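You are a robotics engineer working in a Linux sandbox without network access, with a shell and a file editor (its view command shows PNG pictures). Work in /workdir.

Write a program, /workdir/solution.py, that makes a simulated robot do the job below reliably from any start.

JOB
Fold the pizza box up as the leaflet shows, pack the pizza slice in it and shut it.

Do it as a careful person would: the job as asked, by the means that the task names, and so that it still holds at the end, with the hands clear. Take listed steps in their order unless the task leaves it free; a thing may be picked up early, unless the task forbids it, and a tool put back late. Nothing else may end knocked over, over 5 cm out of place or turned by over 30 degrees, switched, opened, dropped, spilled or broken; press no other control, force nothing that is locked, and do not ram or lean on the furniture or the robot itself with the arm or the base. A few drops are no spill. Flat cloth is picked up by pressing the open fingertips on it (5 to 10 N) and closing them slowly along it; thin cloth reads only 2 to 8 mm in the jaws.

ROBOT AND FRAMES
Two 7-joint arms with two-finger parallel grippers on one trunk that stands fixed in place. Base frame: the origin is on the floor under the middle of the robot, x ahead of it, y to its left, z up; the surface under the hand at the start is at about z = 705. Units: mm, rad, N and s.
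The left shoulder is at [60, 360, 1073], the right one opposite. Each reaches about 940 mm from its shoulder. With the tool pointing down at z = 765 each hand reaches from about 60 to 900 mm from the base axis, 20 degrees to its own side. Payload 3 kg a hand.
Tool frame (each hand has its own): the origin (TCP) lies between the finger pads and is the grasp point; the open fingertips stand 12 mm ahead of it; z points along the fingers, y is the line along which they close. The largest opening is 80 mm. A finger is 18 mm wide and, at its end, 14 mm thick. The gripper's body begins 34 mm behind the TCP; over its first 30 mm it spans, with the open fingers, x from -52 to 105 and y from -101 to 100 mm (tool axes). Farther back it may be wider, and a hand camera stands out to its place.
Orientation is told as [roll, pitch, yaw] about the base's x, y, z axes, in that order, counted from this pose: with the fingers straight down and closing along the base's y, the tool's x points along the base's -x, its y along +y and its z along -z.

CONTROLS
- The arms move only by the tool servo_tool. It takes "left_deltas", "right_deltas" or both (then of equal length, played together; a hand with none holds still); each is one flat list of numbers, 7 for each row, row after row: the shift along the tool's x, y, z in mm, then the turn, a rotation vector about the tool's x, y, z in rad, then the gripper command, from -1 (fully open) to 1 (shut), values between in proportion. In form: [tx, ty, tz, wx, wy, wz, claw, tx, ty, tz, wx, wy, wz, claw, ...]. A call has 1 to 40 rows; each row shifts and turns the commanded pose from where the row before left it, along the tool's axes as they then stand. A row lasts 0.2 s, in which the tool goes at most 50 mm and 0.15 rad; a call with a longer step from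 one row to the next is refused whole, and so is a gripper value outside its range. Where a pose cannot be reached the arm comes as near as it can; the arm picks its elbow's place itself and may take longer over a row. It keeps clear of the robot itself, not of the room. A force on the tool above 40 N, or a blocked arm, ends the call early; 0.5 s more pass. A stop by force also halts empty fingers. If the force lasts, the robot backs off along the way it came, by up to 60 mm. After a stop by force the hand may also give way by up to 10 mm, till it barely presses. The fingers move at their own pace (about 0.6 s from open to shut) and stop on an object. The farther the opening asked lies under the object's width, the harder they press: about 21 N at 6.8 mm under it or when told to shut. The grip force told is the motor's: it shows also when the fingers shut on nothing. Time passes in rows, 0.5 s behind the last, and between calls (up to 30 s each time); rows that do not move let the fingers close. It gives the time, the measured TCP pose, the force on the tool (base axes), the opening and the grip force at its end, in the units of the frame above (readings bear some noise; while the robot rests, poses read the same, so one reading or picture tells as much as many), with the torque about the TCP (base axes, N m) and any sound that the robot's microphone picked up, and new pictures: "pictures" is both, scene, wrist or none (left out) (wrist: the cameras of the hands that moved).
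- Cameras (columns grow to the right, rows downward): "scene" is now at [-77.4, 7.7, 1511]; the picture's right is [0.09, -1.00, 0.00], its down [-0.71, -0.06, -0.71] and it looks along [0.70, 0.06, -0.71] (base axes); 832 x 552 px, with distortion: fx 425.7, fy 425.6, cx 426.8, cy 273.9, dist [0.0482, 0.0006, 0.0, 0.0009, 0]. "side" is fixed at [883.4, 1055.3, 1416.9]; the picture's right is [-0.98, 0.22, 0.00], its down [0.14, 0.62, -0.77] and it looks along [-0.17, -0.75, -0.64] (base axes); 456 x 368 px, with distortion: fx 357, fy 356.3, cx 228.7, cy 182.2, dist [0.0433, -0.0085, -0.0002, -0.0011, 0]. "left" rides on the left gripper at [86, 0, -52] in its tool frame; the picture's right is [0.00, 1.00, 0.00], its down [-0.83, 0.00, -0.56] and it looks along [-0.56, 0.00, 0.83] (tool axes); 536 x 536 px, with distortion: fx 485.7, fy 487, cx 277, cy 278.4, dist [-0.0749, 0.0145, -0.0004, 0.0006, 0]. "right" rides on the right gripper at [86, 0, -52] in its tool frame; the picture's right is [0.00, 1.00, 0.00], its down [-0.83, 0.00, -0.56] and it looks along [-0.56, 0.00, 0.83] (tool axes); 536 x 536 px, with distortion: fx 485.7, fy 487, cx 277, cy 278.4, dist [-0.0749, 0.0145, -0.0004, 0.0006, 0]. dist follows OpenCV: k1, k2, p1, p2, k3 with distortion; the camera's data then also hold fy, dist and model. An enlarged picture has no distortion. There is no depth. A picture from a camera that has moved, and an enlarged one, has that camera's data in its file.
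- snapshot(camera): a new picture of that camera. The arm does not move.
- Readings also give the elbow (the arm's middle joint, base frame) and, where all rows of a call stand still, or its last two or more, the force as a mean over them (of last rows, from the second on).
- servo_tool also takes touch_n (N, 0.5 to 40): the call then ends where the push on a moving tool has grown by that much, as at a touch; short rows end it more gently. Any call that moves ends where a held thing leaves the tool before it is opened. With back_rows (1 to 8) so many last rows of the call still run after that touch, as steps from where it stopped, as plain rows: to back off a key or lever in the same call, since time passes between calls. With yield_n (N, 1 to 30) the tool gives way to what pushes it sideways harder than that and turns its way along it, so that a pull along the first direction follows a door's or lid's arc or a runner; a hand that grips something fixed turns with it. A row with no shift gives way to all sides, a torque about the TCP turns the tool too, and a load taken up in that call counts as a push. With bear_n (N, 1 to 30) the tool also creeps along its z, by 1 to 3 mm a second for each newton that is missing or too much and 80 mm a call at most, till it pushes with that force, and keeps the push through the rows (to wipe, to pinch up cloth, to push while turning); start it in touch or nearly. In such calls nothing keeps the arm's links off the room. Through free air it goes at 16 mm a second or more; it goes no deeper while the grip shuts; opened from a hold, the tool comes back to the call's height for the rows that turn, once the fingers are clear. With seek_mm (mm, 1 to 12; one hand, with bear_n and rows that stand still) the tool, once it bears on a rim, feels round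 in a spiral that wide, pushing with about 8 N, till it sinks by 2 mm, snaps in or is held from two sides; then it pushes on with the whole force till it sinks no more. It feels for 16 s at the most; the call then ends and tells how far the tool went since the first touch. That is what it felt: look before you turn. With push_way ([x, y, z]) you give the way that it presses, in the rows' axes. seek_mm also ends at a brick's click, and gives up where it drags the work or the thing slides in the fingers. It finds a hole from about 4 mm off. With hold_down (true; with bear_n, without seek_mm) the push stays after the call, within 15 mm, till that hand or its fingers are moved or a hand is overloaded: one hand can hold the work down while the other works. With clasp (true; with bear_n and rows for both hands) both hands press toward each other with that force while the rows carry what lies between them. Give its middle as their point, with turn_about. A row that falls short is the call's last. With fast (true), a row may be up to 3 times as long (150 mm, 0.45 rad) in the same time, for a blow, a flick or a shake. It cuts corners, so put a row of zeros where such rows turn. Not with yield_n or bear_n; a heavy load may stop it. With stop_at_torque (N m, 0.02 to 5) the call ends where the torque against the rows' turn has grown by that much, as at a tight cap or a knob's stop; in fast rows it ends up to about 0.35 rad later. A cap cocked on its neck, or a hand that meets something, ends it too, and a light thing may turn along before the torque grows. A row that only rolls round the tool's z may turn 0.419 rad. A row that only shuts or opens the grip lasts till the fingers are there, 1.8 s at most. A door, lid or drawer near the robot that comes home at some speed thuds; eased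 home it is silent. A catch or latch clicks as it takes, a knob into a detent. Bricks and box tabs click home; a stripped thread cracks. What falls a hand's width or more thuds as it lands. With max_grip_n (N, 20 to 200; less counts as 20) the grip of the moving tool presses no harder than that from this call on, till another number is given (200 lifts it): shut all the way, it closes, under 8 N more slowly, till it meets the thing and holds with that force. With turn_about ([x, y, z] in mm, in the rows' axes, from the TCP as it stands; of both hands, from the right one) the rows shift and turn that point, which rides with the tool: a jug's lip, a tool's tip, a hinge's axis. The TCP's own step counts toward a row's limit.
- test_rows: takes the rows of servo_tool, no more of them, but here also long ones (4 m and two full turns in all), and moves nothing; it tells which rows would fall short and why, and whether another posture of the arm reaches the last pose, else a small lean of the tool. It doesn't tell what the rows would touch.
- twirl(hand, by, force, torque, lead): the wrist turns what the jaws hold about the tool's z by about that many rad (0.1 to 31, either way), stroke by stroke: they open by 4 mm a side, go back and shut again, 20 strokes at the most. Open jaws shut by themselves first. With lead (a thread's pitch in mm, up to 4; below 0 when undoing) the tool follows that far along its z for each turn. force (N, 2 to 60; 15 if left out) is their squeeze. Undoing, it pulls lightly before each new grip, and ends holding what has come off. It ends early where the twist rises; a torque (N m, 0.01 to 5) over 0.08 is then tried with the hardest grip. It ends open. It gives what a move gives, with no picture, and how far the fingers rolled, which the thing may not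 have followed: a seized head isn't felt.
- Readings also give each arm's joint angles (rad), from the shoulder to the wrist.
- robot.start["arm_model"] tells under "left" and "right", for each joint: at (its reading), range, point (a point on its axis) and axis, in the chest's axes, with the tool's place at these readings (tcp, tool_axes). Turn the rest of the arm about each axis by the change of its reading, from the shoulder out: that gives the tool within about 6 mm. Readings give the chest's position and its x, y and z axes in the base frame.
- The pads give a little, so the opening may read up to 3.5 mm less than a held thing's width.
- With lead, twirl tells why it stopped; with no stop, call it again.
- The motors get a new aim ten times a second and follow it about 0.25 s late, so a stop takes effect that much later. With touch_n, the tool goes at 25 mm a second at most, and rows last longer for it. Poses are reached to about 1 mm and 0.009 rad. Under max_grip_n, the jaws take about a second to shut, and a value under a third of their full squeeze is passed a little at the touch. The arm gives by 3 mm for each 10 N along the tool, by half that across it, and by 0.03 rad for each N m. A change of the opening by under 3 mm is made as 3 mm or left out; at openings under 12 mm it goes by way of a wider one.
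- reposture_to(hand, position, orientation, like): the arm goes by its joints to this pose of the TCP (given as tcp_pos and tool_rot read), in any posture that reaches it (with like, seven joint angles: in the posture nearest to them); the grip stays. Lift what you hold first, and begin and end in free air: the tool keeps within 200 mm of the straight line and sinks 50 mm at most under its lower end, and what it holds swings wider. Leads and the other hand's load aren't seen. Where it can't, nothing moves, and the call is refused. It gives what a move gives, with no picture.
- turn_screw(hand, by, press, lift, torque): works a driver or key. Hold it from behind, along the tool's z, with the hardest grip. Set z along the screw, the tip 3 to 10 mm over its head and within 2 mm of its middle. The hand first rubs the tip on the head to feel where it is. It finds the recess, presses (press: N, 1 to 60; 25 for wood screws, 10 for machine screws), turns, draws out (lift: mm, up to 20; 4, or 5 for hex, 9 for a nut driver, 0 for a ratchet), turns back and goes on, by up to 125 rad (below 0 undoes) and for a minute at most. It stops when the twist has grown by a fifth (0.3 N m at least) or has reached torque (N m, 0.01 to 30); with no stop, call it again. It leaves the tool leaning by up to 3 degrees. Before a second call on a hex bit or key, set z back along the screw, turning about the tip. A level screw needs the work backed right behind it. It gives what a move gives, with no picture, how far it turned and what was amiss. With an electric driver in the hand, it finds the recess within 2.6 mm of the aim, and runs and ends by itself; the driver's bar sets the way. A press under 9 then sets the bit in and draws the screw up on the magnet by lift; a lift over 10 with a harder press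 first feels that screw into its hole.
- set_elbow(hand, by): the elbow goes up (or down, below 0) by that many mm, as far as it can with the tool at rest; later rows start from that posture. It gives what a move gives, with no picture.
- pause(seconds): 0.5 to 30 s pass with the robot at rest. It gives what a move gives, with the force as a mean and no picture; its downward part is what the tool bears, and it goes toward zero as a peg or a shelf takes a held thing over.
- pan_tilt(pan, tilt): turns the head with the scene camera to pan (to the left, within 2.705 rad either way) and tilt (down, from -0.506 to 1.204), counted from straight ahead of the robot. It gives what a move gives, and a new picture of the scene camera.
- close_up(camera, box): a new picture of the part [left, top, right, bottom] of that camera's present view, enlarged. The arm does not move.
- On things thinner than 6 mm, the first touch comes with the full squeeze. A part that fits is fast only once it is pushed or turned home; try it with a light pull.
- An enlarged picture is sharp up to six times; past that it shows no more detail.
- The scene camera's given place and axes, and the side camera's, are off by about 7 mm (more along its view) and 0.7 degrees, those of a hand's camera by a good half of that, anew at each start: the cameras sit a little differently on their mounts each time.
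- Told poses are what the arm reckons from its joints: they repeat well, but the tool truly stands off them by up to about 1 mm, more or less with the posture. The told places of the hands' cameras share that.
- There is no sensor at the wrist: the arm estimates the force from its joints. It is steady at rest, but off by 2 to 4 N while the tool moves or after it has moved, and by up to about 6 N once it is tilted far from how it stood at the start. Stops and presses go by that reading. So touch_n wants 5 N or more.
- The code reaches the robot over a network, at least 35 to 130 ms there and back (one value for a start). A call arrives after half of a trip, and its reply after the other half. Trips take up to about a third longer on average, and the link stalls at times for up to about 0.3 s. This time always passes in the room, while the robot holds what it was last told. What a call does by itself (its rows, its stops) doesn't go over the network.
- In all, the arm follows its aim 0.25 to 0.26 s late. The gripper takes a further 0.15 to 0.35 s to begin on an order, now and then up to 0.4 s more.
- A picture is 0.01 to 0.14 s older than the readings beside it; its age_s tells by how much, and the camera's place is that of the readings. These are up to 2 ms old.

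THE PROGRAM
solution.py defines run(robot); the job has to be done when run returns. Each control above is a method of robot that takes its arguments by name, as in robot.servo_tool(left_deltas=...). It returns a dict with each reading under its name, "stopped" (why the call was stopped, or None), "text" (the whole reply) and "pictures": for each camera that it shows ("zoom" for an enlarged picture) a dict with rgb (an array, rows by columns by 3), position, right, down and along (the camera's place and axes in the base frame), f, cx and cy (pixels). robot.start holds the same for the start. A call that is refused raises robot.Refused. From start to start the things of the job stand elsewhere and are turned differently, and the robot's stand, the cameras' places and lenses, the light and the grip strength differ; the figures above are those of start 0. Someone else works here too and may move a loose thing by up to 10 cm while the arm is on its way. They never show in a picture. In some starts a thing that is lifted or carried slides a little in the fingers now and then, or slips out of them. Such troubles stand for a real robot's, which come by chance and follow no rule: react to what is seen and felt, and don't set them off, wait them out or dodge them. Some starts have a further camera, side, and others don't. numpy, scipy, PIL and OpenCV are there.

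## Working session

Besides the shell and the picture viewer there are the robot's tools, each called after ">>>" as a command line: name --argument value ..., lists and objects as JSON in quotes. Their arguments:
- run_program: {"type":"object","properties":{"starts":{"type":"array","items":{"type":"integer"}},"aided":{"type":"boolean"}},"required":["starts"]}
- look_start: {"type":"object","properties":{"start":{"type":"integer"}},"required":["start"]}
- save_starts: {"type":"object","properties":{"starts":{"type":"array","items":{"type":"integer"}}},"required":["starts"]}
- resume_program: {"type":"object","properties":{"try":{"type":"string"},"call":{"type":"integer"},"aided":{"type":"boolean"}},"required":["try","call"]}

Start 0 reads:
t: 0.0
left_tcp_pos: [538.9, 328.3, 1014.2]
left_tool_rot: [0.0, 0.0, 0.0]
left_contact_force: [0.0, 0.0, 0.0]
left_wrist_torque: [0.0, 0.0, 0.0]
left_finger_gap: 80.0
left_gripper_force: 0.1
left_joint angles: [-0.007, -0.131, 0.072, 2.377, 0.012, 0.894, 0.058]
left_elbow: [100.0, 353.7, 1396.9]
right_tcp_pos: [480.7, -62.9, 1039.4]
right_tool_rot: [0.0, 0.002, 0.0]
right_contact_force: [0.0, 0.0, 0.0]
right_wrist_torque: [0.0, 0.0, 0.0]
right_finger_gap: 80.0
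right_gripper_force: 0.1
right_joint angles: [0.529, -0.061, 0.084, 2.227, 0.007, 0.977, 0.609]
right_elbow: [111.0, -322.0, 1393.2]
chest position: [-0.1, 0.1, 1073.0]
chest axes: [[1.0, 0.0, 0.0], [0.0, 1.0, 0.0], [0.0, 0.0, 1.0]]
head pan, tilt: [0.089, 0.789]
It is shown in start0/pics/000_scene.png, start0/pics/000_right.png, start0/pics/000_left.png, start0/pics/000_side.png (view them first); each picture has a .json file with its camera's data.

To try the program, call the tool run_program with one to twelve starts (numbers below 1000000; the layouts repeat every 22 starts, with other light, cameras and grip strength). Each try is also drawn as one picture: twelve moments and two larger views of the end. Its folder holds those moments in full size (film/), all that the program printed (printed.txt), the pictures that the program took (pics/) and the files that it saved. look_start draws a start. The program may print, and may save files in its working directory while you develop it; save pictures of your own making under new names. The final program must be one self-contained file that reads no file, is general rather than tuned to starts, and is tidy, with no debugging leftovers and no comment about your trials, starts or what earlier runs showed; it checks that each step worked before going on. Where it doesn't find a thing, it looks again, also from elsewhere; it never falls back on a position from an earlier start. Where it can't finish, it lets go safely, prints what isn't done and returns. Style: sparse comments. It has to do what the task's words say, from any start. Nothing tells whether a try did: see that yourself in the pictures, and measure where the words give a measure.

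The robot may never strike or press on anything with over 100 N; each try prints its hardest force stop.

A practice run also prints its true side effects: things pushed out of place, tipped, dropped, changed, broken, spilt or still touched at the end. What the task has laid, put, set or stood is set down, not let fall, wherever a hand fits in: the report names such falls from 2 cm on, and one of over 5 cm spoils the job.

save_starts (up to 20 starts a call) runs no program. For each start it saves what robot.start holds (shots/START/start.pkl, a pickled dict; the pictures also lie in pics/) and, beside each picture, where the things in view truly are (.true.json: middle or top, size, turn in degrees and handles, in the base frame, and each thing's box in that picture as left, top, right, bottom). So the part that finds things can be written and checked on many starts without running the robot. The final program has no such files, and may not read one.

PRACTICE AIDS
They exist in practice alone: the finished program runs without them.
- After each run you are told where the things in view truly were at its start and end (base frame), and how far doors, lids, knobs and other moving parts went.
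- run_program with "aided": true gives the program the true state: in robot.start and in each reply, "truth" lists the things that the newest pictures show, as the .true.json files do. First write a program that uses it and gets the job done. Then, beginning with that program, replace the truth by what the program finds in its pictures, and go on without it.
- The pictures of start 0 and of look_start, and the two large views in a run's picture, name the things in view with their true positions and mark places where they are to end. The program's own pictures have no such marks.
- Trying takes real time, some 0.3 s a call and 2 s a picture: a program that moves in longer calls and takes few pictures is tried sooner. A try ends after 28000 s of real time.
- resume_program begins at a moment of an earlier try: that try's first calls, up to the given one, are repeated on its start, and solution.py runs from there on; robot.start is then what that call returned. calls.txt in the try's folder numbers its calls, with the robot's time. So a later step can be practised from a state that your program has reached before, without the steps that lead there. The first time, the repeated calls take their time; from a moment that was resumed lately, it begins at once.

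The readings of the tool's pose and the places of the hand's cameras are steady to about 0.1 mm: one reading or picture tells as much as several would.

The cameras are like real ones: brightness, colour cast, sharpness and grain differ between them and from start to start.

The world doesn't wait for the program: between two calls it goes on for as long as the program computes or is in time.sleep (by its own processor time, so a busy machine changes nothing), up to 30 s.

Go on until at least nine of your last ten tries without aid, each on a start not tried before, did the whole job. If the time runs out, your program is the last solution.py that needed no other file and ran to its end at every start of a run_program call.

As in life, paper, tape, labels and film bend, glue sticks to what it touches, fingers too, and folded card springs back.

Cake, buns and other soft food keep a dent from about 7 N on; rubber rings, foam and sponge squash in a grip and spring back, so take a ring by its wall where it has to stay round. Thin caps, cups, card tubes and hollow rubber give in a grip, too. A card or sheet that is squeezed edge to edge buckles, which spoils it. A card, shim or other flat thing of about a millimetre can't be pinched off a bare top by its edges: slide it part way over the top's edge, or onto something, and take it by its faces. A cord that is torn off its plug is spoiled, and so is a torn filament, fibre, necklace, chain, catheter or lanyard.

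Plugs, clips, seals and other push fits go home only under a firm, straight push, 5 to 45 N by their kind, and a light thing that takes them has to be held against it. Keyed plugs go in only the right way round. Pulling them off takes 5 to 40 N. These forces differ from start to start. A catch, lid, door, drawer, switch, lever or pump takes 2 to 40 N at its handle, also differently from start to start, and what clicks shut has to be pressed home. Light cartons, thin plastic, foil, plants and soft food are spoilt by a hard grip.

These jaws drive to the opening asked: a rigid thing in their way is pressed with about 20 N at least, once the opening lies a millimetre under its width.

```bash
cd /workdir; ls -laR . | head -50; cat start0/pics/*.json
```

```text
.:
total 16
drwxr-xr-x  4 agent agent 4096 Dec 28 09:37 .
drwxr-xr-x 22 root  root  4096 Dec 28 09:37 ..
drwxr-xr-x  2 agent agent 4096 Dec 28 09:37 pics
drwxr-xr-x  3 agent agent 4096 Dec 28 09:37 start0

./pics:
total 8
drwxr-xr-x 2 agent agent 4096 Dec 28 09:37 .
drwxr-xr-x 4 agent agent 4096 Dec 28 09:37 ..

./start0:
total 12
drwxr-xr-x 3 agent agent 4096 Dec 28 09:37 .
drwxr-xr-x 4 agent agent 4096 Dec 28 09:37 ..
drwxr-xr-x 2 agent agent 4096 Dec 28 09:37 pics

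./start0/pics:
total 1664
drwxr-xr-x 2 agent agent   4096 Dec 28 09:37 .
drwxr-xr-x 3 agent agent   4096 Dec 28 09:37 ..
-rw-r--r-- 1 agent agent    274 Jan  1  1970 000_left.json
-rw-r--r-- 1 agent agent 345781 Jan  1  1970 000_left.png
-rw-r--r-- 1 agent agent    273 Jan  1  1970 000_right.json
-rw-r--r-- 1 agent agent 378283 Jan  1  1970 000_right.png
-rw-r--r-- 1 agent agent    267 Jan  1  1970 000_scene.json
-rw-r--r-- 1 agent agent 663091 Jan  1  1970 000_scene.png
-rw-r--r-- 1 agent agent    277 Jan  1  1970 000_side.json
-rw-r--r-- 1 agent agent 286390 Jan  1  1970 000_side.png
{"position": [452.8, 327.8, 1066.5], "right": [-0.0001, 1.0, -0.0019], "down": [0.8274, 0.0012, 0.5615], "along": [0.5615, -0.0016, -0.8274], "f": 485.7, "cx": 277.0, "cy": 278.4, "fy": 487.0, "dist": [-0.0749, 0.0145, -0.0004, 0.0006, 0], "model": "radial", "age_s": 0.017}{"position": [393.5, -62.3, 1090.9], "right": [-0.001, 1.0, -0.0029], "down": [0.8283, 0.0024, 0.5604], "along": [0.5604, -0.0018, -0.8283], "f": 485.7, "cx": 277.0, "cy": 278.4, "fy": 487.0, "dist": [-0.0749, 0.0145, -0.0004, 0.0006, 0], "model": "radial", "age_s": 0.022}{"position": [-77.4, 7.7, 1511.0], "right": [0.0885, -0.9961, 0.0], "down": [-0.7062, -0.0627, -0.7052], "along": [0.7024, 0.0624, -0.709], "f": 425.7, "cx": 426.8, "cy": 273.9, "fy": 425.6, "dist": [0.0482, 0.0006, 0.0, 0.0009, 0], "model": "radial", "age_s": 0.032}{"position": [883.4, 1055.3, 1416.9], "right": [-0.9764, 0.2161, 0.0], "down": [0.1372, 0.6201, -0.7725], "along": [-0.1669, -0.7542, -0.6351], "f": 357.0, "cx": 228.7, "cy": 182.2, "fy": 356.3, "dist": [0.0433, -0.0085, -0.0002, -0.0011, 0], "model": "radial", "age_s": 0.106}
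```

View /workdir/start0/pics/000_scene.png

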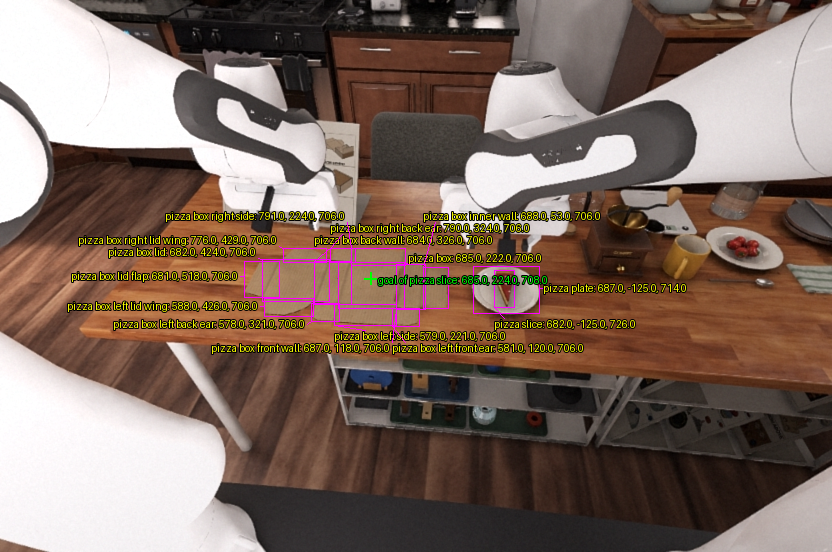

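View /workdir/start0/pics/000_right.png

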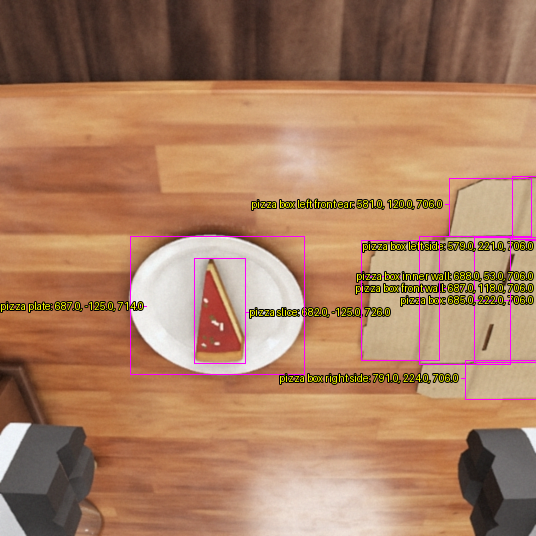

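View /workdir/start0/pics/000_left.png

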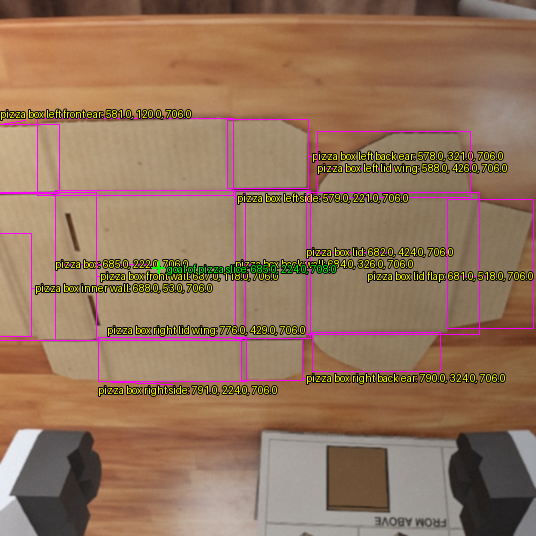

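View /workdir/start0/pics/000_side.png

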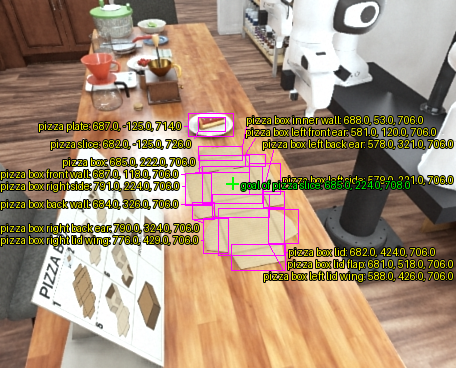

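>>> save_starts --starts '[0,1,2,3,4,5,6,7,8,9,10,11,12,13,14,15,16,17,18,19]'

```text
shots/0: start.pkl, pics/000_scene.true.json, pics/000_right.true.json, pics/000_left.true.json, pics/000_side.true.json
shots/1: start.pkl, pics/000_scene.true.json, pics/000_right.true.json, pics/000_left.true.json, pics/000_side.true.json
shots/2: start.pkl, pics/000_scene.true.json, pics/000_right.true.json, pics/000_left.true.json, pics/000_side.true.json
shots/3: start.pkl, pics/000_scene.true.json, pics/000_right.true.json, pics/000_left.true.json, pics/000_side.true.json
shots/4: start.pkl, pics/000_scene.true.json, pics/000_right.true.json, pics/000_left.true.json, pics/000_side.true.json
shots/5: start.pkl, pics/000_scene.true.json, pics/000_right.true.json, pics/000_left.true.json, pics/000_side.true.json
shots/6: start.pkl, pics/000_scene.true.json, pics/000_right.true.json, pics/000_left.true.json, pics/000_side.true.json
shots/7: start.pkl, pics/000_scene.true.json, pics/000_right.true.json, pics/000_left.true.json, pics/000_side.true.json
shots/8: start.pkl, pics/000_scene.true.json, pics/000_right.true.json, pics/000_left.true.json, pics/000_side.true.json
shots/9: start.pkl, pics/000_scene.true.json, pics/000_right.true.json, pics/000_left.true.json, pics/000_side.true.json
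shots/10: start.pkl, pics/000_scene.true.json, pics/000_right.true.json, pics/000_left.true.json, pics/000_side.true.json
shots/11: start.pkl, pics/000_scene.true.json, pics/000_right.true.json, pics/000_left.true.json, pics/000_side.true.json
shots/12: start.pkl, pics/000_scene.true.json, pics/000_right.true.json, pics/000_left.true.json, pics/000_side.true.json
shots/13: start.pkl, pics/000_scene.true.json, pics/000_right.true.json, pics/000_left.true.json, pics/000_side.true.json
shots/14: start.pkl, pics/000_scene.true.json, pics/000_right.true.json, pics/000_left.true.json, pics/000_side.true.json
shots/15: start.pkl, pics/000_scene.true.json, pics/000_right.true.json, pics/000_left.true.json, pics/000_side.true.json
shots/16: start.pkl, pics/000_scene.true.json, pics/000_right.true.json, pics/000_left.true.json, pics/000_side.true.json
shots/17: start.pkl, pics/000_scene.true.json, pics/000_right.true.json, pics/000_left.true.json, pics/000_side.true.json
shots/18: start.pkl, pics/000_scene.true.json, pics/000_right.true.json, pics/000_left.true.json, pics/000_side.true.json
shots/19: start.pkl, pics/000_scene.true.json, pics/000_right.true.json, pics/000_left.true.json, pics/000_side.true.json
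```

```bash
cd /workdir; nproc; free -g; python3 -c "import sys, numpy, scipy, cv2; print(sys.version, numpy.__version__, scipy.__version__, cv2.__version__)"; pip list 2>/dev/null | head -60
```

```text
2
               total        used        free      shared  buff/cache   available
Mem:               3           0           3           0           0           3
Swap:              0           0           0
3.13.15 (main, Aug  5 2026, 12:25:43) [GCC 15.3.0] 2.3.5 1.16.1 4.12.0
```

>>> save_starts --starts '[20,21,22,23,24,25,26,27,28,29,30,31,32,33,34,35,36,37,38,39]'

```text
shots/20: start.pkl, pics/000_scene.true.json, pics/000_right.true.json, pics/000_left.true.json, pics/000_side.true.json
shots/21: start.pkl, pics/000_scene.true.json, pics/000_right.true.json, pics/000_left.true.json, pics/000_side.true.json
shots/22: start.pkl, pics/000_scene.true.json, pics/000_right.true.json, pics/000_left.true.json, pics/000_side.true.json
shots/23: start.pkl, pics/000_scene.true.json, pics/000_right.true.json, pics/000_left.true.json, pics/000_side.true.json
shots/24: start.pkl, pics/000_scene.true.json, pics/000_right.true.json, pics/000_left.true.json, pics/000_side.true.json
shots/25: start.pkl, pics/000_scene.true.json, pics/000_right.true.json, pics/000_left.true.json, pics/000_side.true.json
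shots/26: start.pkl, pics/000_scene.true.json, pics/000_right.true.json, pics/000_left.true.json, pics/000_side.true.json
shots/27: start.pkl, pics/000_scene.true.json, pics/000_right.true.json, pics/000_left.true.json, pics/000_side.true.json
shots/28: start.pkl, pics/000_scene.true.json, pics/000_right.true.json, pics/000_left.true.json, pics/000_side.true.json
shots/29: start.pkl, pics/000_scene.true.json, pics/000_right.true.json, pics/000_left.true.json, pics/000_side.true.json
shots/30: start.pkl, pics/000_scene.true.json, pics/000_right.true.json, pics/000_left.true.json, pics/000_side.true.json
shots/31: start.pkl, pics/000_scene.true.json, pics/000_right.true.json, pics/000_left.true.json, pics/000_side.true.json
shots/32: start.pkl, pics/000_scene.true.json, pics/000_right.true.json, pics/000_left.true.json, pics/000_side.true.json
shots/33: start.pkl, pics/000_scene.true.json, pics/000_right.true.json, pics/000_left.true.json, pics/000_side.true.json
shots/34: start.pkl, pics/000_scene.true.json, pics/000_right.true.json, pics/000_left.true.json, pics/000_side.true.json
shots/35: start.pkl, pics/000_scene.true.json, pics/000_right.true.json, pics/000_left.true.json, pics/000_side.true.json
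shots/36: start.pkl, pics/000_scene.true.json, pics/000_right.true.json, pics/000_left.true.json, pics/000_side.true.json
shots/37: start.pkl, pics/000_scene.true.json, pics/000_right.true.json, pics/000_left.true.json, pics/000_side.true.json
shots/38: start.pkl, pics/000_scene.true.json, pics/000_right.true.json, pics/000_left.true.json, pics/000_side.true.json
shots/39: start.pkl, pics/000_scene.true.json, pics/000_right.true.json, pics/000_left.true.json, pics/000_side.true.json
```

```bash
cd /workdir; ls shots/0 shots/0/pics; cat shots/0/pics/000_scene.true.json; echo; python3 -c "
import pickle
d=pickle.load(open('shots/0/start.pkl','rb'))
for k,v in d.items():
    if k=='pictures':
        for c,p in v.items(): print(c,{a:(b if a!='rgb' else b.shape) for a,b in p.items()})
    else: print(k,repr(v))
"
```

```text
shots/0:
pics
start.pkl

shots/0/pics:
000_left.json
000_left.png
000_left.true.json
000_right.json
000_right.png
000_right.true.json
000_scene.json
000_scene.png
000_scene.true.json
000_side.json
000_side.png
000_side.true.json
{"time_s": 0.0, "things": [{"name": "pizza box", "centre": [685.0, 222.0, 706.0], "size": [153.0, 148.0, 3.0], "yaw": 1.0, "tilt": 0, "foot_top_z": [705.0, 708.0], "box": [338, 262, 404, 308]}, {"name": "pizza slice", "centre": [682.0, -125.0, 726.0], "size": [50.0, 103.0, 33.0], "yaw": -88.0, "tilt": 0, "foot_top_z": [710.0, 743.0], "box": [494, 270, 514, 307]}, {"name": "pizza box inside", "top": [685.0, 224.0, 708.0], "size": [126.0, 111.0], "yaw": 1.0}, {"name": "pizza box left back ear", "centre": [578.0, 321.0, 706.0], "handles": [[589.0, 343.0, 706.0]], "moves": "turns", "axis": [1.0, 0.01, 0.0], "pivot": [577.0, 291.0, 706.0], "now": 0.0, "shut_open": [90.0, 0.0], "box": [311, 303, 339, 321]}, {"name": "pizza box left lid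 wing", "centre": [588.0, 426.0, 706.0], "handles": [[567.0, 441.0, 706.0]], "moves": "turns", "axis": [-0.01, 1.0, 0.0], "pivot": [610.0, 423.0, 706.0], "now": 0.0, "shut_open": [90.0, 0.0], "box": [264, 298, 313, 316]}, {"name": "pizza box left side", "centre": [579.0, 221.0, 706.0], "moves": "turns", "axis": [-0.01, 1.0, 0.0], "pivot": [609.0, 221.0, 706.0], "now": -0.0, "shut_open": [90.0, 0.0], "box": [334, 304, 396, 325]}, {"name": "pizza box back wall", "centre": [684.0, 326.0, 706.0], "moves": "turns", "axis": [1.0, 0.01, 0.0], "pivot": [684.0, 296.0, 706.0], "now": -0.0, "shut_open": [90.0, 0.0], "box": [314, 261, 351, 304]}, {"name": "pizza box lid", "centre": [682.0, 424.0, 706.0], "moves": "turns", "axis": [1.0, 0.01, 0.0], "pivot": [683.0, 355.0, 706.0], "now": 0.0, "shut_open": [90.0, 0.0], "box": [262, 259, 329, 301]}, {"name": "pizza box left front ear", "centre": [581.0, 120.0, 706.0], "handles": [[593.0, 98.0, 706.0]], "moves": "turns", "axis": [-1.0, -0.01, 0.0], "pivot": [580.0, 150.0, 706.0], "now": -0.0, "shut_open": [90.0, 0.0], "box": [392, 308, 419, 326]}, {"name": "pizza box lid flap", "centre": [681.0, 518.0, 706.0], "handles": [[681.0, 536.0, 706.0]], "moves": "turns", "axis": [1.0, 0.01, 0.0], "pivot": [681.0, 493.0, 706.0], "now": 0.0, "shut_open": [90.0, 0.0], "box": [244, 261, 279, 297]}, {"name": "pizza plate", "centre": [687.0, -125.0, 714.0], "size": [170.0, 170.0, 17.0], "yaw": -88.0, "tilt": 0, "foot_top_z": [705.0, 722.0], "box": [473, 266, 539, 313]}, {"name": "pizza box right back ear", "centre": [790.0, 324.0, 706.0], "handles": [[785.0, 346.0, 706.0]], "moves": "turns", "axis": [1.0, 0.01, 0.0], "pivot": [791.0, 294.0, 706.0], "now": 0.0, "shut_open": [90.0, 0.0], "box": [330, 248, 355, 262]}, {"name": "pizza box front wall", "centre":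 [687.0, 118.0, 706.0], "moves": "turns", "axis": [-1.0, -0.01, 0.0], "pivot": [686.0, 148.0, 706.0], "now": -0.0, "shut_open": [90.0, 0.0], "box": [396, 264, 425, 309]}, {"name": "pizza box right lid wing", "centre": [776.0, 429.0, 706.0], "handles": [[797.0, 444.0, 706.0]], "moves": "turns", "axis": [0.01, -1.0, 0.0], "pivot": [754.0, 425.0, 706.0], "now": 0.0, "shut_open": [90.0, 0.0], "box": [283, 248, 326, 262]}, {"name": "pizza box inner wall", "centre": [688.0, 53.0, 706.0], "handles": [[688.0, 32.0, 706.0]], "moves": "turns", "axis": [-1.0, -0.01, 0.0], "pivot": [687.0, 82.0, 706.0], "now": -0.0, "shut_open": [90.0, 0.0], "box": [423, 267, 448, 308]}, {"name": "pizza box right side", "centre": [791.0, 224.0, 706.0], "moves": "turns", "axis": [0.01, -1.0, 0.0], "pivot": [762.0, 223.0, 706.0], "now": -0.0, "shut_open": [90.0, 0.0], "box": [351, 248, 405, 265]}]}
stopped None
text 't: 0.0\nleft_tcp_pos: [538.9, 328.3, 1014.2]\nleft_tool_rot: [0.0, 0.0, 0.0]\nleft_contact_force: [0.0, 0.0, 0.0]\nleft_wrist_torque: [0.0, 0.0, 0.0]\nleft_finger_gap: 80.0\nleft_gripper_force: 0.1\nleft_joint angles: [-0.007, -0.131, 0.072, 2.377, 0.012, 0.894, 0.058]\nleft_elbow: [100.0, 353.7, 1396.9]\nright_tcp_pos: [480.7, -62.9, 1039.4]\nright_tool_rot: [0.0, 0.002, 0.0]\nright_contact_force: [0.0, 0.0, 0.0]\nright_wrist_torque: [0.0, 0.0, 0.0]\nright_finger_gap: 80.0\nright_gripper_force: 0.1\nright_joint angles: [0.529, -0.061, 0.084, 2.227, 0.007, 0.977, 0.609]\nright_elbow: [111.0, -322.0, 1393.2]\nchest position: [-0.1, 0.1, 1073.0]\nchest axes: [[1.0, 0.0, 0.0], [0.0, 1.0, 0.0], [0.0, 0.0, 1.0]]\nhead pan, tilt: [0.089, 0.789]'
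t 0.0
left_tcp_pos [538.9, 328.3, 1014.2]
left_tool_rot [0.0, 0.0, 0.0]
left_contact_force [0.0, 0.0, 0.0]
left_wrist_torque [0.0, 0.0, 0.0]
left_finger_gap 80.0
left_gripper_force 0.1
left_joint angles [-0.007, -0.131, 0.072, 2.377, 0.012, 0.894, 0.058]
left_elbow [100.0, 353.7, 1396.9]
right_tcp_pos [480.7, -62.9, 1039.4]
right_tool_rot [0.0, 0.002, 0.0]
right_contact_force [0.0, 0.0, 0.0]
right_wrist_torque [0.0, 0.0, 0.0]
right_finger_gap 80.0
right_gripper_force 0.1
right_joint angles [0.529, -0.061, 0.084, 2.227, 0.007, 0.977, 0.609]
right_elbow [111.0, -322.0, 1393.2]
chest position [-0.1, 0.1, 1073.0]
chest axes [[1.0, 0.0, 0.0], [0.0, 1.0, 0.0], [0.0, 0.0, 1.0]]
head pan, tilt [0.089, 0.789]
scene {'position': array([ -77.4,    7.7, 1511. ]), 'right': array([ 0.0885, -0.9961,  0.    ]), 'down': array([-0.7062, -0.0627, -0.7052]), 'along': array([ 0.7024,  0.0624, -0.709 ]), 'f': 425.7, 'cx': 426.8, 'cy': 273.9, 'fy': 425.6, 'dist': array([0.0482, 0.0006, 0.    , 0.0009, 0.    ]), 'model': 'radial', 'age_s': 0.032, 'rgb': (552, 832, 3)}
right {'position': array([ 393.5,  -62.3, 1090.9]), 'right': array([-0.001 ,  1.    , -0.0029]), 'down': array([0.8283, 0.0024, 0.5604]), 'along': array([ 0.5604, -0.0018, -0.8283]), 'f': 485.7, 'cx': 277.0, 'cy': 278.4, 'fy': 487.0, 'dist': array([-0.0749,  0.0145, -0.0004,  0.0006,  0.    ]), 'model': 'radial', 'age_s': 0.022, 'rgb': (536, 536, 3)}
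left {'position': array([ 452.8,  327.8, 1066.5]), 'right': array([-1.0e-04,  1.0e+00, -1.9e-03]), 'down': array([0.8274, 0.0012, 0.5615]), 'along': array([ 0.5615, -0.0016, -0.8274]), 'f': 485.7, 'cx': 277.0, 'cy': 278.4, 'fy': 487.0, 'dist': array([-0.0749,  0.0145, -0.0004,  0.0006,  0.    ]), 'model': 'radial', 'age_s': 0.017, 'rgb': (536, 536, 3)}
side {'position': array([ 883.4, 1055.3, 1416.9]), 'right': array([-0.9764,  0.2161,  0.    ]), 'down': array([ 0.1372,  0.6201, -0.7725]), 'along': array([-0.1669, -0.7542, -0.6351]), 'f': 357.0, 'cx': 228.7, 'cy': 182.2, 'fy': 356.3, 'dist': array([ 0.0433, -0.0085, -0.0002, -0.0011,  0.    ]), 'model': 'radial', 'age_s': 0.106, 'rgb': (368, 456, 3)}
arm_model {'left': {'at': [-0.00646, -0.13073, 0.07191, 2.37749, 0.01169, 0.89396, 0.05794], 'range': [[-2.86234, 2.86234], [-1.72788, 1.72788], [-2.86234, 2.86234], [0.10472, 3.03687], [-2.86234, 2.86234], [-0.57596, 3.12414], [-3.64774, 2.07694]], 'point': [[60.0, 360.0, 0.0], [60.0, 360.0, 0.0], [18.8, 359.7, 313.3], [100.5, 354.3, 324.0], [450.9, 333.2, 148.0], [450.9, 333.2, 148.0], [538.8, 328.1, 41.1]], 'axis': [[0.0, 0.0, -1.0], [-0.0064, 1.0, 0.0], [0.1303, 0.0008, -0.9915], [0.0649, 0.9978, 0.0094], [-0.7786, 0.0448, 0.6259], [0.0576, 0.9983, 0.0003], [-0.0005, -0.0002, 1.0]], 'slides': [False, False, False, False, False, False, False], 'tcp': [538.9, 328.2, -58.9], 'tool_axes': [[-1.0, -0.0002, -0.0005], [-0.0002, 1.0, 0.0002], [0.0005, 0.0002, -1.0]]}, 'right': {'at': [0.52971, -0.06126, 0.0843, 2.22721, 0.00628, 0.97669, 0.60947], 'range': [[-2.86234, 2.86234], [-1.72788, 1.72788], [-2.86234, 2.86234], [0.10472, 3.03687], [-2.86234, 2.86234], [-0.57596, 3.12414], [-3.64774, 2.07694]], 'point': [[60.0, -360.0, 0.0], [60.0, -360.0, 0.0], [43.3, -369.8, 315.4], [110.6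, -322.3, 320.4], [408.8, -113.2, 173.4], [408.8, -113.2, 173.4], [480.8, -62.8, 66.3]], 'axis': [[0.0, 0.0, 1.0], [-0.5052, 0.863, 0.0], [-0.0528, -0.0309, 0.9981], [-0.576, 0.8175, -0.0052], [0.6785, 0.4745, -0.5608], [-0.5731, 0.8195, 0.0], [-0.001, -0.0007, -1.0]], 'slides': [False, False, False, False, False, False, False], 'tcp': [480.7, -62.9, -33.7], 'tool_axes': [[-1.0, -0.0008, 0.001], [-0.0008, 1.0, -0.0007], [-0.001, -0.0007, -1.0]]}}
```

```bash
cd /workdir; mkdir -p dev; cat > dev/summ.py <<'E'
import pickle, json, glob, numpy as np
for s in range(40):
    d=pickle.load(open(f'shots/{s}/start.pkl','rb'))
    T={}
    for f in glob.glob(f'shots/{s}/pics/*.true.json'):
        for t in json.load(open(f))['things']: T[t['name']]=t
    b=T.get('pizza box',{}); sl=T.get('pizza slice',{}); pl=T.get('pizza plate',{})
    lid=T.get('pizza box lid',{})
    print(s,'box',b.get('centre'),b.get('size'),b.get('yaw'),'lid',lid.get('centre'),'| slice',sl.get('centre'),sl.get('size'),sl.get('yaw'),'| plate',pl.get('centre'),pl.get('size'), list(d['pictures']), d['left_tcp_pos'],d['right_tcp_pos'],d['chest position'],len(T))
E
python3 dev/summ.py
python3 - <<'E'
from PIL import Image
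for k,rng in enumerate([range(0,12),range(12,22)]):
    W=Image.new('RGB',(3*624,4*414))
    for i,s in enumerate(rng):
        im=Image.open(f'/workdir/shots/{s}/pics/000_scene.png').resize((624,414))
        W.paste(im,((i%3)*624,(i//3)*414))
    W.save(f'/workdir/dev/ov{k}.png')
E
```

```text
0 box [685.0, 222.0, 706.0] [153.0, 148.0, 3.0] 1.0 lid [682.0, 424.0, 706.0] | slice [682.0, -125.0, 726.0] [50.0, 103.0, 33.0] -88.0 | plate [687.0, -125.0, 714.0] [170.0, 170.0, 17.0] ['scene', 'right', 'left', 'side'] [538.9, 328.3, 1014.2] [480.7, -62.9, 1039.4] [-0.1, 0.1, 1073.0] 16
1 box [662.0, 131.0, 706.0] [153.0, 148.0, 3.0] -8.0 lid [689.0, 332.0, 706.0] | slice [669.0, -164.0, 726.0] [50.0, 103.0, 33.0] -97.0 | plate [674.0, -165.0, 714.0] [170.0, 170.0, 17.0] ['scene', 'right', 'left', 'side'] [456.2, 284.1, 1009.9] [534.2, -127.7, 952.1] [0.1, 0.0, 1073.1] 16
2 box [626.0, 179.0, 706.0] [153.0, 148.0, 3.0] 21.0 lid [554.0, 368.0, 706.0] | slice [673.0, -182.0, 726.0] [50.0, 103.0, 33.0] -92.0 | plate [677.0, -182.0, 714.0] [170.0, 170.0, 17.0] ['scene', 'right', 'left', 'side'] [575.3, 349.3, 970.5] [573.1, -218.2, 1043.4] [0.1, 0.2, 1073.0] 16
3 box [635.0, 185.0, 706.0] [153.0, 148.0, 3.0] -18.0 lid [697.0, 377.0, 706.0] | slice [632.0, -128.0, 726.0] [50.0, 103.0, 33.0] -89.0 | plate [637.0, -128.0, 714.0] [170.0, 170.0, 17.0] ['scene', 'right', 'left', 'side'] [594.1, 322.6, 964.8] [558.7, -178.8, 980.2] [0.1, 0.1, 1073.0] 16
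4 box [615.0, 35.0, 706.0] [153.0, 148.0, 3.0] -19.0 lid [680.0, 226.0, 706.0] | slice [605.0, -288.0, 726.0] [50.0, 103.0, 33.0] -69.0 | plate [610.0, -286.0, 714.0] [170.0, 170.0, 17.0] ['scene', 'right', 'left', 'side'] [617.5, 248.1, 999.6] [451.4, -289.4, 1032.8] [-0.1, -0.1, 1072.9] 16
5 box [637.0, 255.0, 706.0] [153.0, 148.0, 3.0] 14.0 lid [589.0, 452.0, 706.0] | slice [630.0, -77.0, 726.0] [50.0, 103.0, 33.0] -93.0 | plate [635.0, -77.0, 714.0] [170.0, 170.0, 17.0] ['scene', 'right', 'left', 'side'] [451.0, 357.6, 1003.8] [531.6, -91.2, 974.5] [0.1, 0.0, 1073.1] 16
6 box [727.0, 214.0, 706.0] [153.0, 148.0, 3.0] 19.0 lid [661.0, 405.0, 706.0] | slice [752.0, -138.0, 726.0] [50.0, 103.0, 33.0] -75.0 | plate [756.0, -137.0, 714.0] [170.0, 170.0, 17.0] ['scene', 'right', 'left', 'side'] [440.3, 350.1, 1002.6] [609.2, -137.0, 1009.8] [-0.1, 0.1, 1072.9] 15
7 box [654.0, 172.0, 706.0] [153.0, 148.0, 3.0] -20.0 lid None | slice [665.0, -188.0, 726.0] [50.0, 103.0, 33.0] -89.0 | plate [669.0, -188.0, 714.0] [170.0, 170.0, 17.0] ['scene', 'right', 'left', 'side'] [452.3, 274.1, 1044.4] [643.7, -190.3, 996.8] [0.0, -0.1, 1072.9] 15
8 box [630.0, 131.0, 706.0] [153.0, 148.0, 3.0] 10.0 lid [595.0, 331.0, 706.0] | slice [586.0, -232.0, 726.0] [50.0, 103.0, 33.0] -85.0 | plate [590.0, -232.0, 714.0] [170.0, 170.0, 17.0] ['scene', 'right', 'left', 'side'] [460.0, 243.4, 951.4] [522.8, -224.5, 981.2] [0.0, 0.1, 1073.0] 16
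9 box [669.0, 197.0, 706.0] [153.0, 148.0, 3.0] -13.0 lid [714.0, 395.0, 706.0] | slice [666.0, -186.0, 726.0] [50.0, 103.0, 33.0] -92.0 | plate [670.0, -186.0, 714.0] [170.0, 170.0, 17.0] ['scene', 'right', 'left', 'side'] [526.0, 318.8, 976.1] [597.7, -215.1, 1021.4] [-0.1, 0.1, 1073.0] 16
10 box [609.0, 229.0, 706.0] [153.0, 148.0, 3.0] 5.0 lid [590.0, 430.0, 706.0] | slice [569.0, -84.0, 726.0] [50.0, 103.0, 33.0] -86.0 | plate [573.0, -84.0, 714.0] [170.0, 170.0, 17.0] ['scene', 'right', 'left', 'side'] [481.6, 341.4, 963.8] [615.1, -121.6, 954.0] [0.0, 0.0, 1073.2] 16
11 box [656.0, 188.0, 706.0] [153.0, 148.0, 3.0] -5.0 lid [674.0, 389.0, 706.0] | slice [664.0, -178.0, 726.0] [50.0, 103.0, 33.0] -74.0 | plate [669.0, -177.0, 714.0] [170.0, 170.0, 17.0] ['scene', 'right', 'left', 'side'] [476.2, 207.7, 1001.6] [586.5, -192.0, 978.4] [-0.1, 0.0, 1072.9] 16
12 box [601.0, 223.0, 706.0] [153.0, 148.0, 3.0] 26.0 lid [514.0, 406.0, 706.0] | slice [560.0, -74.0, 726.0] [50.0, 103.0, 33.0] -89.0 | plate [565.0, -74.0, 714.0] [170.0, 170.0, 17.0] ['scene', 'right', 'left', 'side'] [535.4, 400.0, 941.1] [482.9, -46.6, 939.2] [-0.0, 0.0, 1073.0] 16
13 box [589.0, 66.0, 706.0] [153.0, 148.0, 3.0] 26.0 lid [500.0, 247.0, 706.0] | slice [584.0, -278.0, 726.0] [50.0, 103.0, 33.0] -76.0 | plate [588.0, -276.0, 714.0] [170.0, 170.0, 17.0] ['scene', 'right', 'left', 'side'] [650.2, 157.6, 988.6] [479.8, -281.9, 947.6] [0.2, 0.2, 1072.9] 16
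14 box [577.0, 104.0, 706.0] [153.0, 148.0, 3.0] 28.0 lid [484.0, 283.0, 706.0] | slice [599.0, -220.0, 726.0] [50.0, 103.0, 33.0] -93.0 | plate [604.0, -220.0, 714.0] [170.0, 170.0, 17.0] ['scene', 'right', 'left', 'side'] [560.4, 278.3, 954.9] [503.3, -245.1, 1009.8] [0.0, -0.1, 1073.1] 16
15 box [619.0, 116.0, 706.0] [153.0, 148.0, 3.0] -6.0 lid [640.0, 317.0, 706.0] | slice [610.0, -229.0, 726.0] [50.0, 103.0, 33.0] -107.0 | plate [614.0, -231.0, 714.0] [170.0, 170.0, 17.0] ['scene', 'right', 'left', 'side'] [619.2, 284.1, 1038.9] [546.9, -156.5, 1021.7] [0.1, -0.1, 1073.1] 16
16 box [679.0, 191.0, 706.0] [153.0, 148.0, 3.0] -6.0 lid [701.0, 392.0, 706.0] | slice [651.0, -137.0, 726.0] [50.0, 103.0, 33.0] -85.0 | plate [656.0, -136.0, 714.0] [170.0, 170.0, 17.0] ['scene', 'right', 'left', 'side'] [518.6, 345.0, 1010.8] [499.9, -130.9, 1001.5] [-0.1, 0.0, 1073.1] 16
17 box [729.0, 169.0, 706.0] [153.0, 148.0, 3.0] -17.0 lid [790.0, 362.0, 706.0] | slice [769.0, -116.0, 726.0] [50.0, 103.0, 33.0] -97.0 | plate [774.0, -117.0, 714.0] [170.0, 170.0, 17.0] ['scene', 'right', 'left', 'side'] [502.8, 320.6, 989.9] [633.2, -139.1, 986.5] [0.1, -0.1, 1073.2] 16
18 box [705.0, 139.0, 706.0] [153.0, 148.0, 3.0] 30.0 lid [605.0, 315.0, 706.0] | slice [707.0, -225.0, 726.0] [50.0, 103.0, 33.0] -79.0 | plate [712.0, -224.0, 714.0] [170.0, 170.0, 17.0] ['scene', 'right', 'left', 'side'] [587.5, 324.4, 976.9] [592.9, -253.4, 971.8] [-0.1, 0.0, 1073.0] 16
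19 box [677.0, 107.0, 706.0] [153.0, 148.0, 3.0] 20.0 lid [607.0, 297.0, 706.0] | slice [624.0, -216.0, 726.0] [50.0, 103.0, 33.0] -103.0 | plate [629.0, -217.0, 714.0] [170.0, 170.0, 17.0] ['scene', 'right', 'left', 'side'] [580.6, 209.8, 947.1] [595.0, -172.7, 994.8] [-0.1, 0.1, 1073.0] 16
20 box [629.0, 32.0, 706.0] [153.0, 148.0, 3.0] -13.0 lid [674.0, 229.0, 706.0] | slice [638.0, -280.0, 726.0] [50.0, 103.0, 33.0] -95.0 | plate [643.0, -280.0, 714.0] [170.0, 170.0, 17.0] ['scene', 'right', 'left', 'side'] [587.2, 215.5, 991.5] [553.1, -280.0, 1044.2] [0.0, -0.2, 1072.8] 16
21 box [705.0, 131.0, 706.0] [153.0, 148.0, 3.0] 3.0 lid [694.0, 333.0, 706.0] | slice [718.0, -177.0, 726.0] [50.0, 103.0, 33.0] -95.0 | plate [722.0, -178.0, 714.0] [170.0, 170.0, 17.0] ['scene', 'right', 'left', 'side'] [615.2, 258.0, 955.8] [627.2, -203.6, 972.4] [0.1, -0.1, 1072.9] 16
22 box [685.0, 222.0, 706.0] [153.0, 148.0, 3.0] 1.0 lid [682.0, 424.0, 706.0] | slice [682.0, -125.0, 726.0] [50.0, 103.0, 33.0] -88.0 | plate [687.0, -125.0, 714.0] [170.0, 170.0, 17.0] ['scene', 'right', 'left', 'side'] [468.9, 319.1, 942.3] [482.0, -54.0, 1038.7] [0.0, -0.1, 1073.2] 16
23 box [662.0, 131.0, 706.0] [153.0, 148.0, 3.0] -8.0 lid [689.0, 332.0, 706.0] | slice [669.0, -164.0, 726.0] [50.0, 103.0, 33.0] -97.0 | plate [674.0, -165.0, 714.0] [170.0, 170.0, 17.0] ['scene', 'right', 'left', 'side'] [579.3, 354.0, 982.5] [627.5, -142.6, 962.8] [-0.0, 0.2, 1072.9] 16
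24 box [626.0, 179.0, 706.0] [153.0, 148.0, 3.0] 21.0 lid [554.0, 368.0, 706.0] | slice [673.0, -182.0, 726.0] [50.0, 103.0, 33.0] -92.0 | plate [677.0, -182.0, 714.0] [170.0, 170.0, 17.0] ['scene', 'right', 'left', 'side'] [508.0, 248.6, 940.3] [594.1, -207.9, 1010.1] [0.1, 0.1, 1073.0] 16
25 box [635.0, 185.0, 706.0] [153.0, 148.0, 3.0] -18.0 lid [697.0, 377.0, 706.0] | slice [632.0, -128.0, 726.0] [50.0, 103.0, 33.0] -89.0 | plate [637.0, -128.0, 714.0] [170.0, 170.0, 17.0] ['scene', 'right', 'left', 'side'] [626.2, 309.0, 985.6] [605.0, -205.3, 1035.8] [-0.0, 0.0, 1073.0] 16
26 box [615.0, 35.0, 706.0] [153.0, 148.0, 3.0] -19.0 lid [680.0, 226.0, 706.0] | slice [605.0, -288.0, 726.0] [50.0, 103.0, 33.0] -69.0 | plate [610.0, -286.0, 714.0] [170.0, 170.0, 17.0] ['scene', 'right', 'left', 'side'] [554.6, 189.1, 981.4] [539.3, -359.0, 990.2] [-0.1, 0.2, 1073.1] 16
27 box [637.0, 255.0, 706.0] [153.0, 148.0, 3.0] 14.0 lid [589.0, 452.0, 706.0] | slice [630.0, -77.0, 726.0] [50.0, 103.0, 33.0] -93.0 | plate [635.0, -77.0, 714.0] [170.0, 170.0, 17.0] ['scene', 'right', 'left', 'side'] [485.9, 325.1, 971.6] [608.0, -119.9, 954.8] [-0.2, 0.1, 1073.0] 16
28 box [727.0, 214.0, 706.0] [153.0, 148.0, 3.0] 19.0 lid [661.0, 405.0, 706.0] | slice [752.0, -138.0, 726.0] [50.0, 103.0, 33.0] -75.0 | plate None None ['scene', 'right', 'left', 'side'] [460.7, 310.9, 1016.7] [412.1, -589.6, 1010.7] [0.1, 0.1, 1073.0] 11
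29 box [654.0, 172.0, 706.0] [153.0, 148.0, 3.0] -20.0 lid [722.0, 362.0, 706.0] | slice [665.0, -188.0, 726.0] [50.0, 103.0, 33.0] -89.0 | plate [669.0, -188.0, 714.0] [170.0, 170.0, 17.0] ['scene', 'right', 'left', 'side'] [607.5, 339.8, 980.6] [610.7, -122.0, 1001.2] [0.1, -0.0, 1073.0] 16
30 box [630.0, 131.0, 706.0] [153.0, 148.0, 3.0] 10.0 lid [595.0, 331.0, 706.0] | slice [586.0, -232.0, 726.0] [50.0, 103.0, 33.0] -85.0 | plate [590.0, -232.0, 714.0] [170.0, 170.0, 17.0] ['scene', 'right', 'left', 'side'] [607.7, 246.2, 1001.5] [583.7, -235.4, 975.6] [0.1, 0.2, 1073.0] 16
31 box [669.0, 197.0, 706.0] [153.0, 148.0, 3.0] -13.0 lid [714.0, 395.0, 706.0] | slice [666.0, -186.0, 726.0] [50.0, 103.0, 33.0] -92.0 | plate [670.0, -186.0, 714.0] [170.0, 170.0, 17.0] ['scene', 'right', 'left', 'side'] [464.1, 296.7, 991.2] [506.9, -132.6, 1007.3] [-0.1, -0.0, 1073.1] 16
32 box [609.0, 229.0, 706.0] [153.0, 148.0, 3.0] 5.0 lid [590.0, 430.0, 706.0] | slice [569.0, -84.0, 726.0] [50.0, 103.0, 33.0] -86.0 | plate [573.0, -84.0, 714.0] [170.0, 170.0, 17.0] ['scene', 'right', 'left', 'side'] [474.9, 317.2, 1036.0] [597.8, -177.0, 1023.1] [0.1, -0.1, 1073.0] 16
33 box [656.0, 188.0, 706.0] [153.0, 148.0, 3.0] -5.0 lid None | slice [664.0, -178.0, 726.0] [50.0, 103.0, 33.0] -74.0 | plate [669.0, -177.0, 714.0] [170.0, 170.0, 17.0] ['scene', 'right', 'left', 'side'] [523.2, 244.8, 1039.1] [659.3, -228.4, 950.6] [-0.1, -0.0, 1073.1] 15
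34 box [601.0, 223.0, 706.0] [153.0, 148.0, 3.0] 26.0 lid [514.0, 406.0, 706.0] | slice [560.0, -74.0, 726.0] [50.0, 103.0, 33.0] -89.0 | plate [565.0, -74.0, 714.0] [170.0, 170.0, 17.0] ['scene', 'right', 'left', 'side'] [451.0, 279.6, 954.6] [481.7, -57.9, 971.7] [-0.1, 0.0, 1072.8] 16
35 box [589.0, 66.0, 706.0] [153.0, 148.0, 3.0] 26.0 lid [500.0, 247.0, 706.0] | slice [584.0, -278.0, 726.0] [50.0, 103.0, 33.0] -76.0 | plate [588.0, -276.0, 714.0] [170.0, 170.0, 17.0] ['scene', 'right', 'left', 'side'] [613.0, 188.8, 988.0] [495.9, -228.4, 1046.8] [0.0, 0.0, 1073.0] 16
36 box [577.0, 104.0, 706.0] [153.0, 148.0, 3.0] 28.0 lid [484.0, 283.0, 706.0] | slice [599.0, -220.0, 726.0] [50.0, 103.0, 33.0] -93.0 | plate [604.0, -220.0, 714.0] [170.0, 170.0, 17.0] ['scene', 'right', 'left', 'side'] [590.4, 236.4, 1005.9] [517.6, -249.7, 938.7] [-0.0, -0.2, 1073.1] 16
37 box [619.0, 116.0, 706.0] [153.0, 148.0, 3.0] -6.0 lid [640.0, 317.0, 706.0] | slice [610.0, -229.0, 726.0] [50.0, 103.0, 33.0] -107.0 | plate [614.0, -231.0, 714.0] [170.0, 170.0, 17.0] ['scene', 'right', 'left', 'side'] [490.2, 200.8, 975.9] [561.1, -166.3, 951.4] [-0.1, -0.0, 1072.8] 16
38 box [679.0, 191.0, 706.0] [153.0, 148.0, 3.0] -6.0 lid [701.0, 392.0, 706.0] | slice [651.0, -137.0, 726.0] [50.0, 103.0, 33.0] -85.0 | plate [656.0, -136.0, 714.0] [170.0, 170.0, 17.0] ['scene', 'right', 'left', 'side'] [416.7, 308.1, 984.4] [517.0, -164.0, 968.0] [-0.0, 0.1, 1073.0] 16
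39 box [729.0, 169.0, 706.0] [153.0, 148.0, 3.0] -17.0 lid None | slice [769.0, -116.0, 726.0] [50.0, 103.0, 33.0] -97.0 | plate [774.0, -117.0, 714.0] [170.0, 170.0, 17.0] ['scene', 'right', 'left', 'side'] [498.3, 279.2, 1025.8] [669.8, -182.2, 946.8] [0.0, -0.1, 1073.0] 16
```

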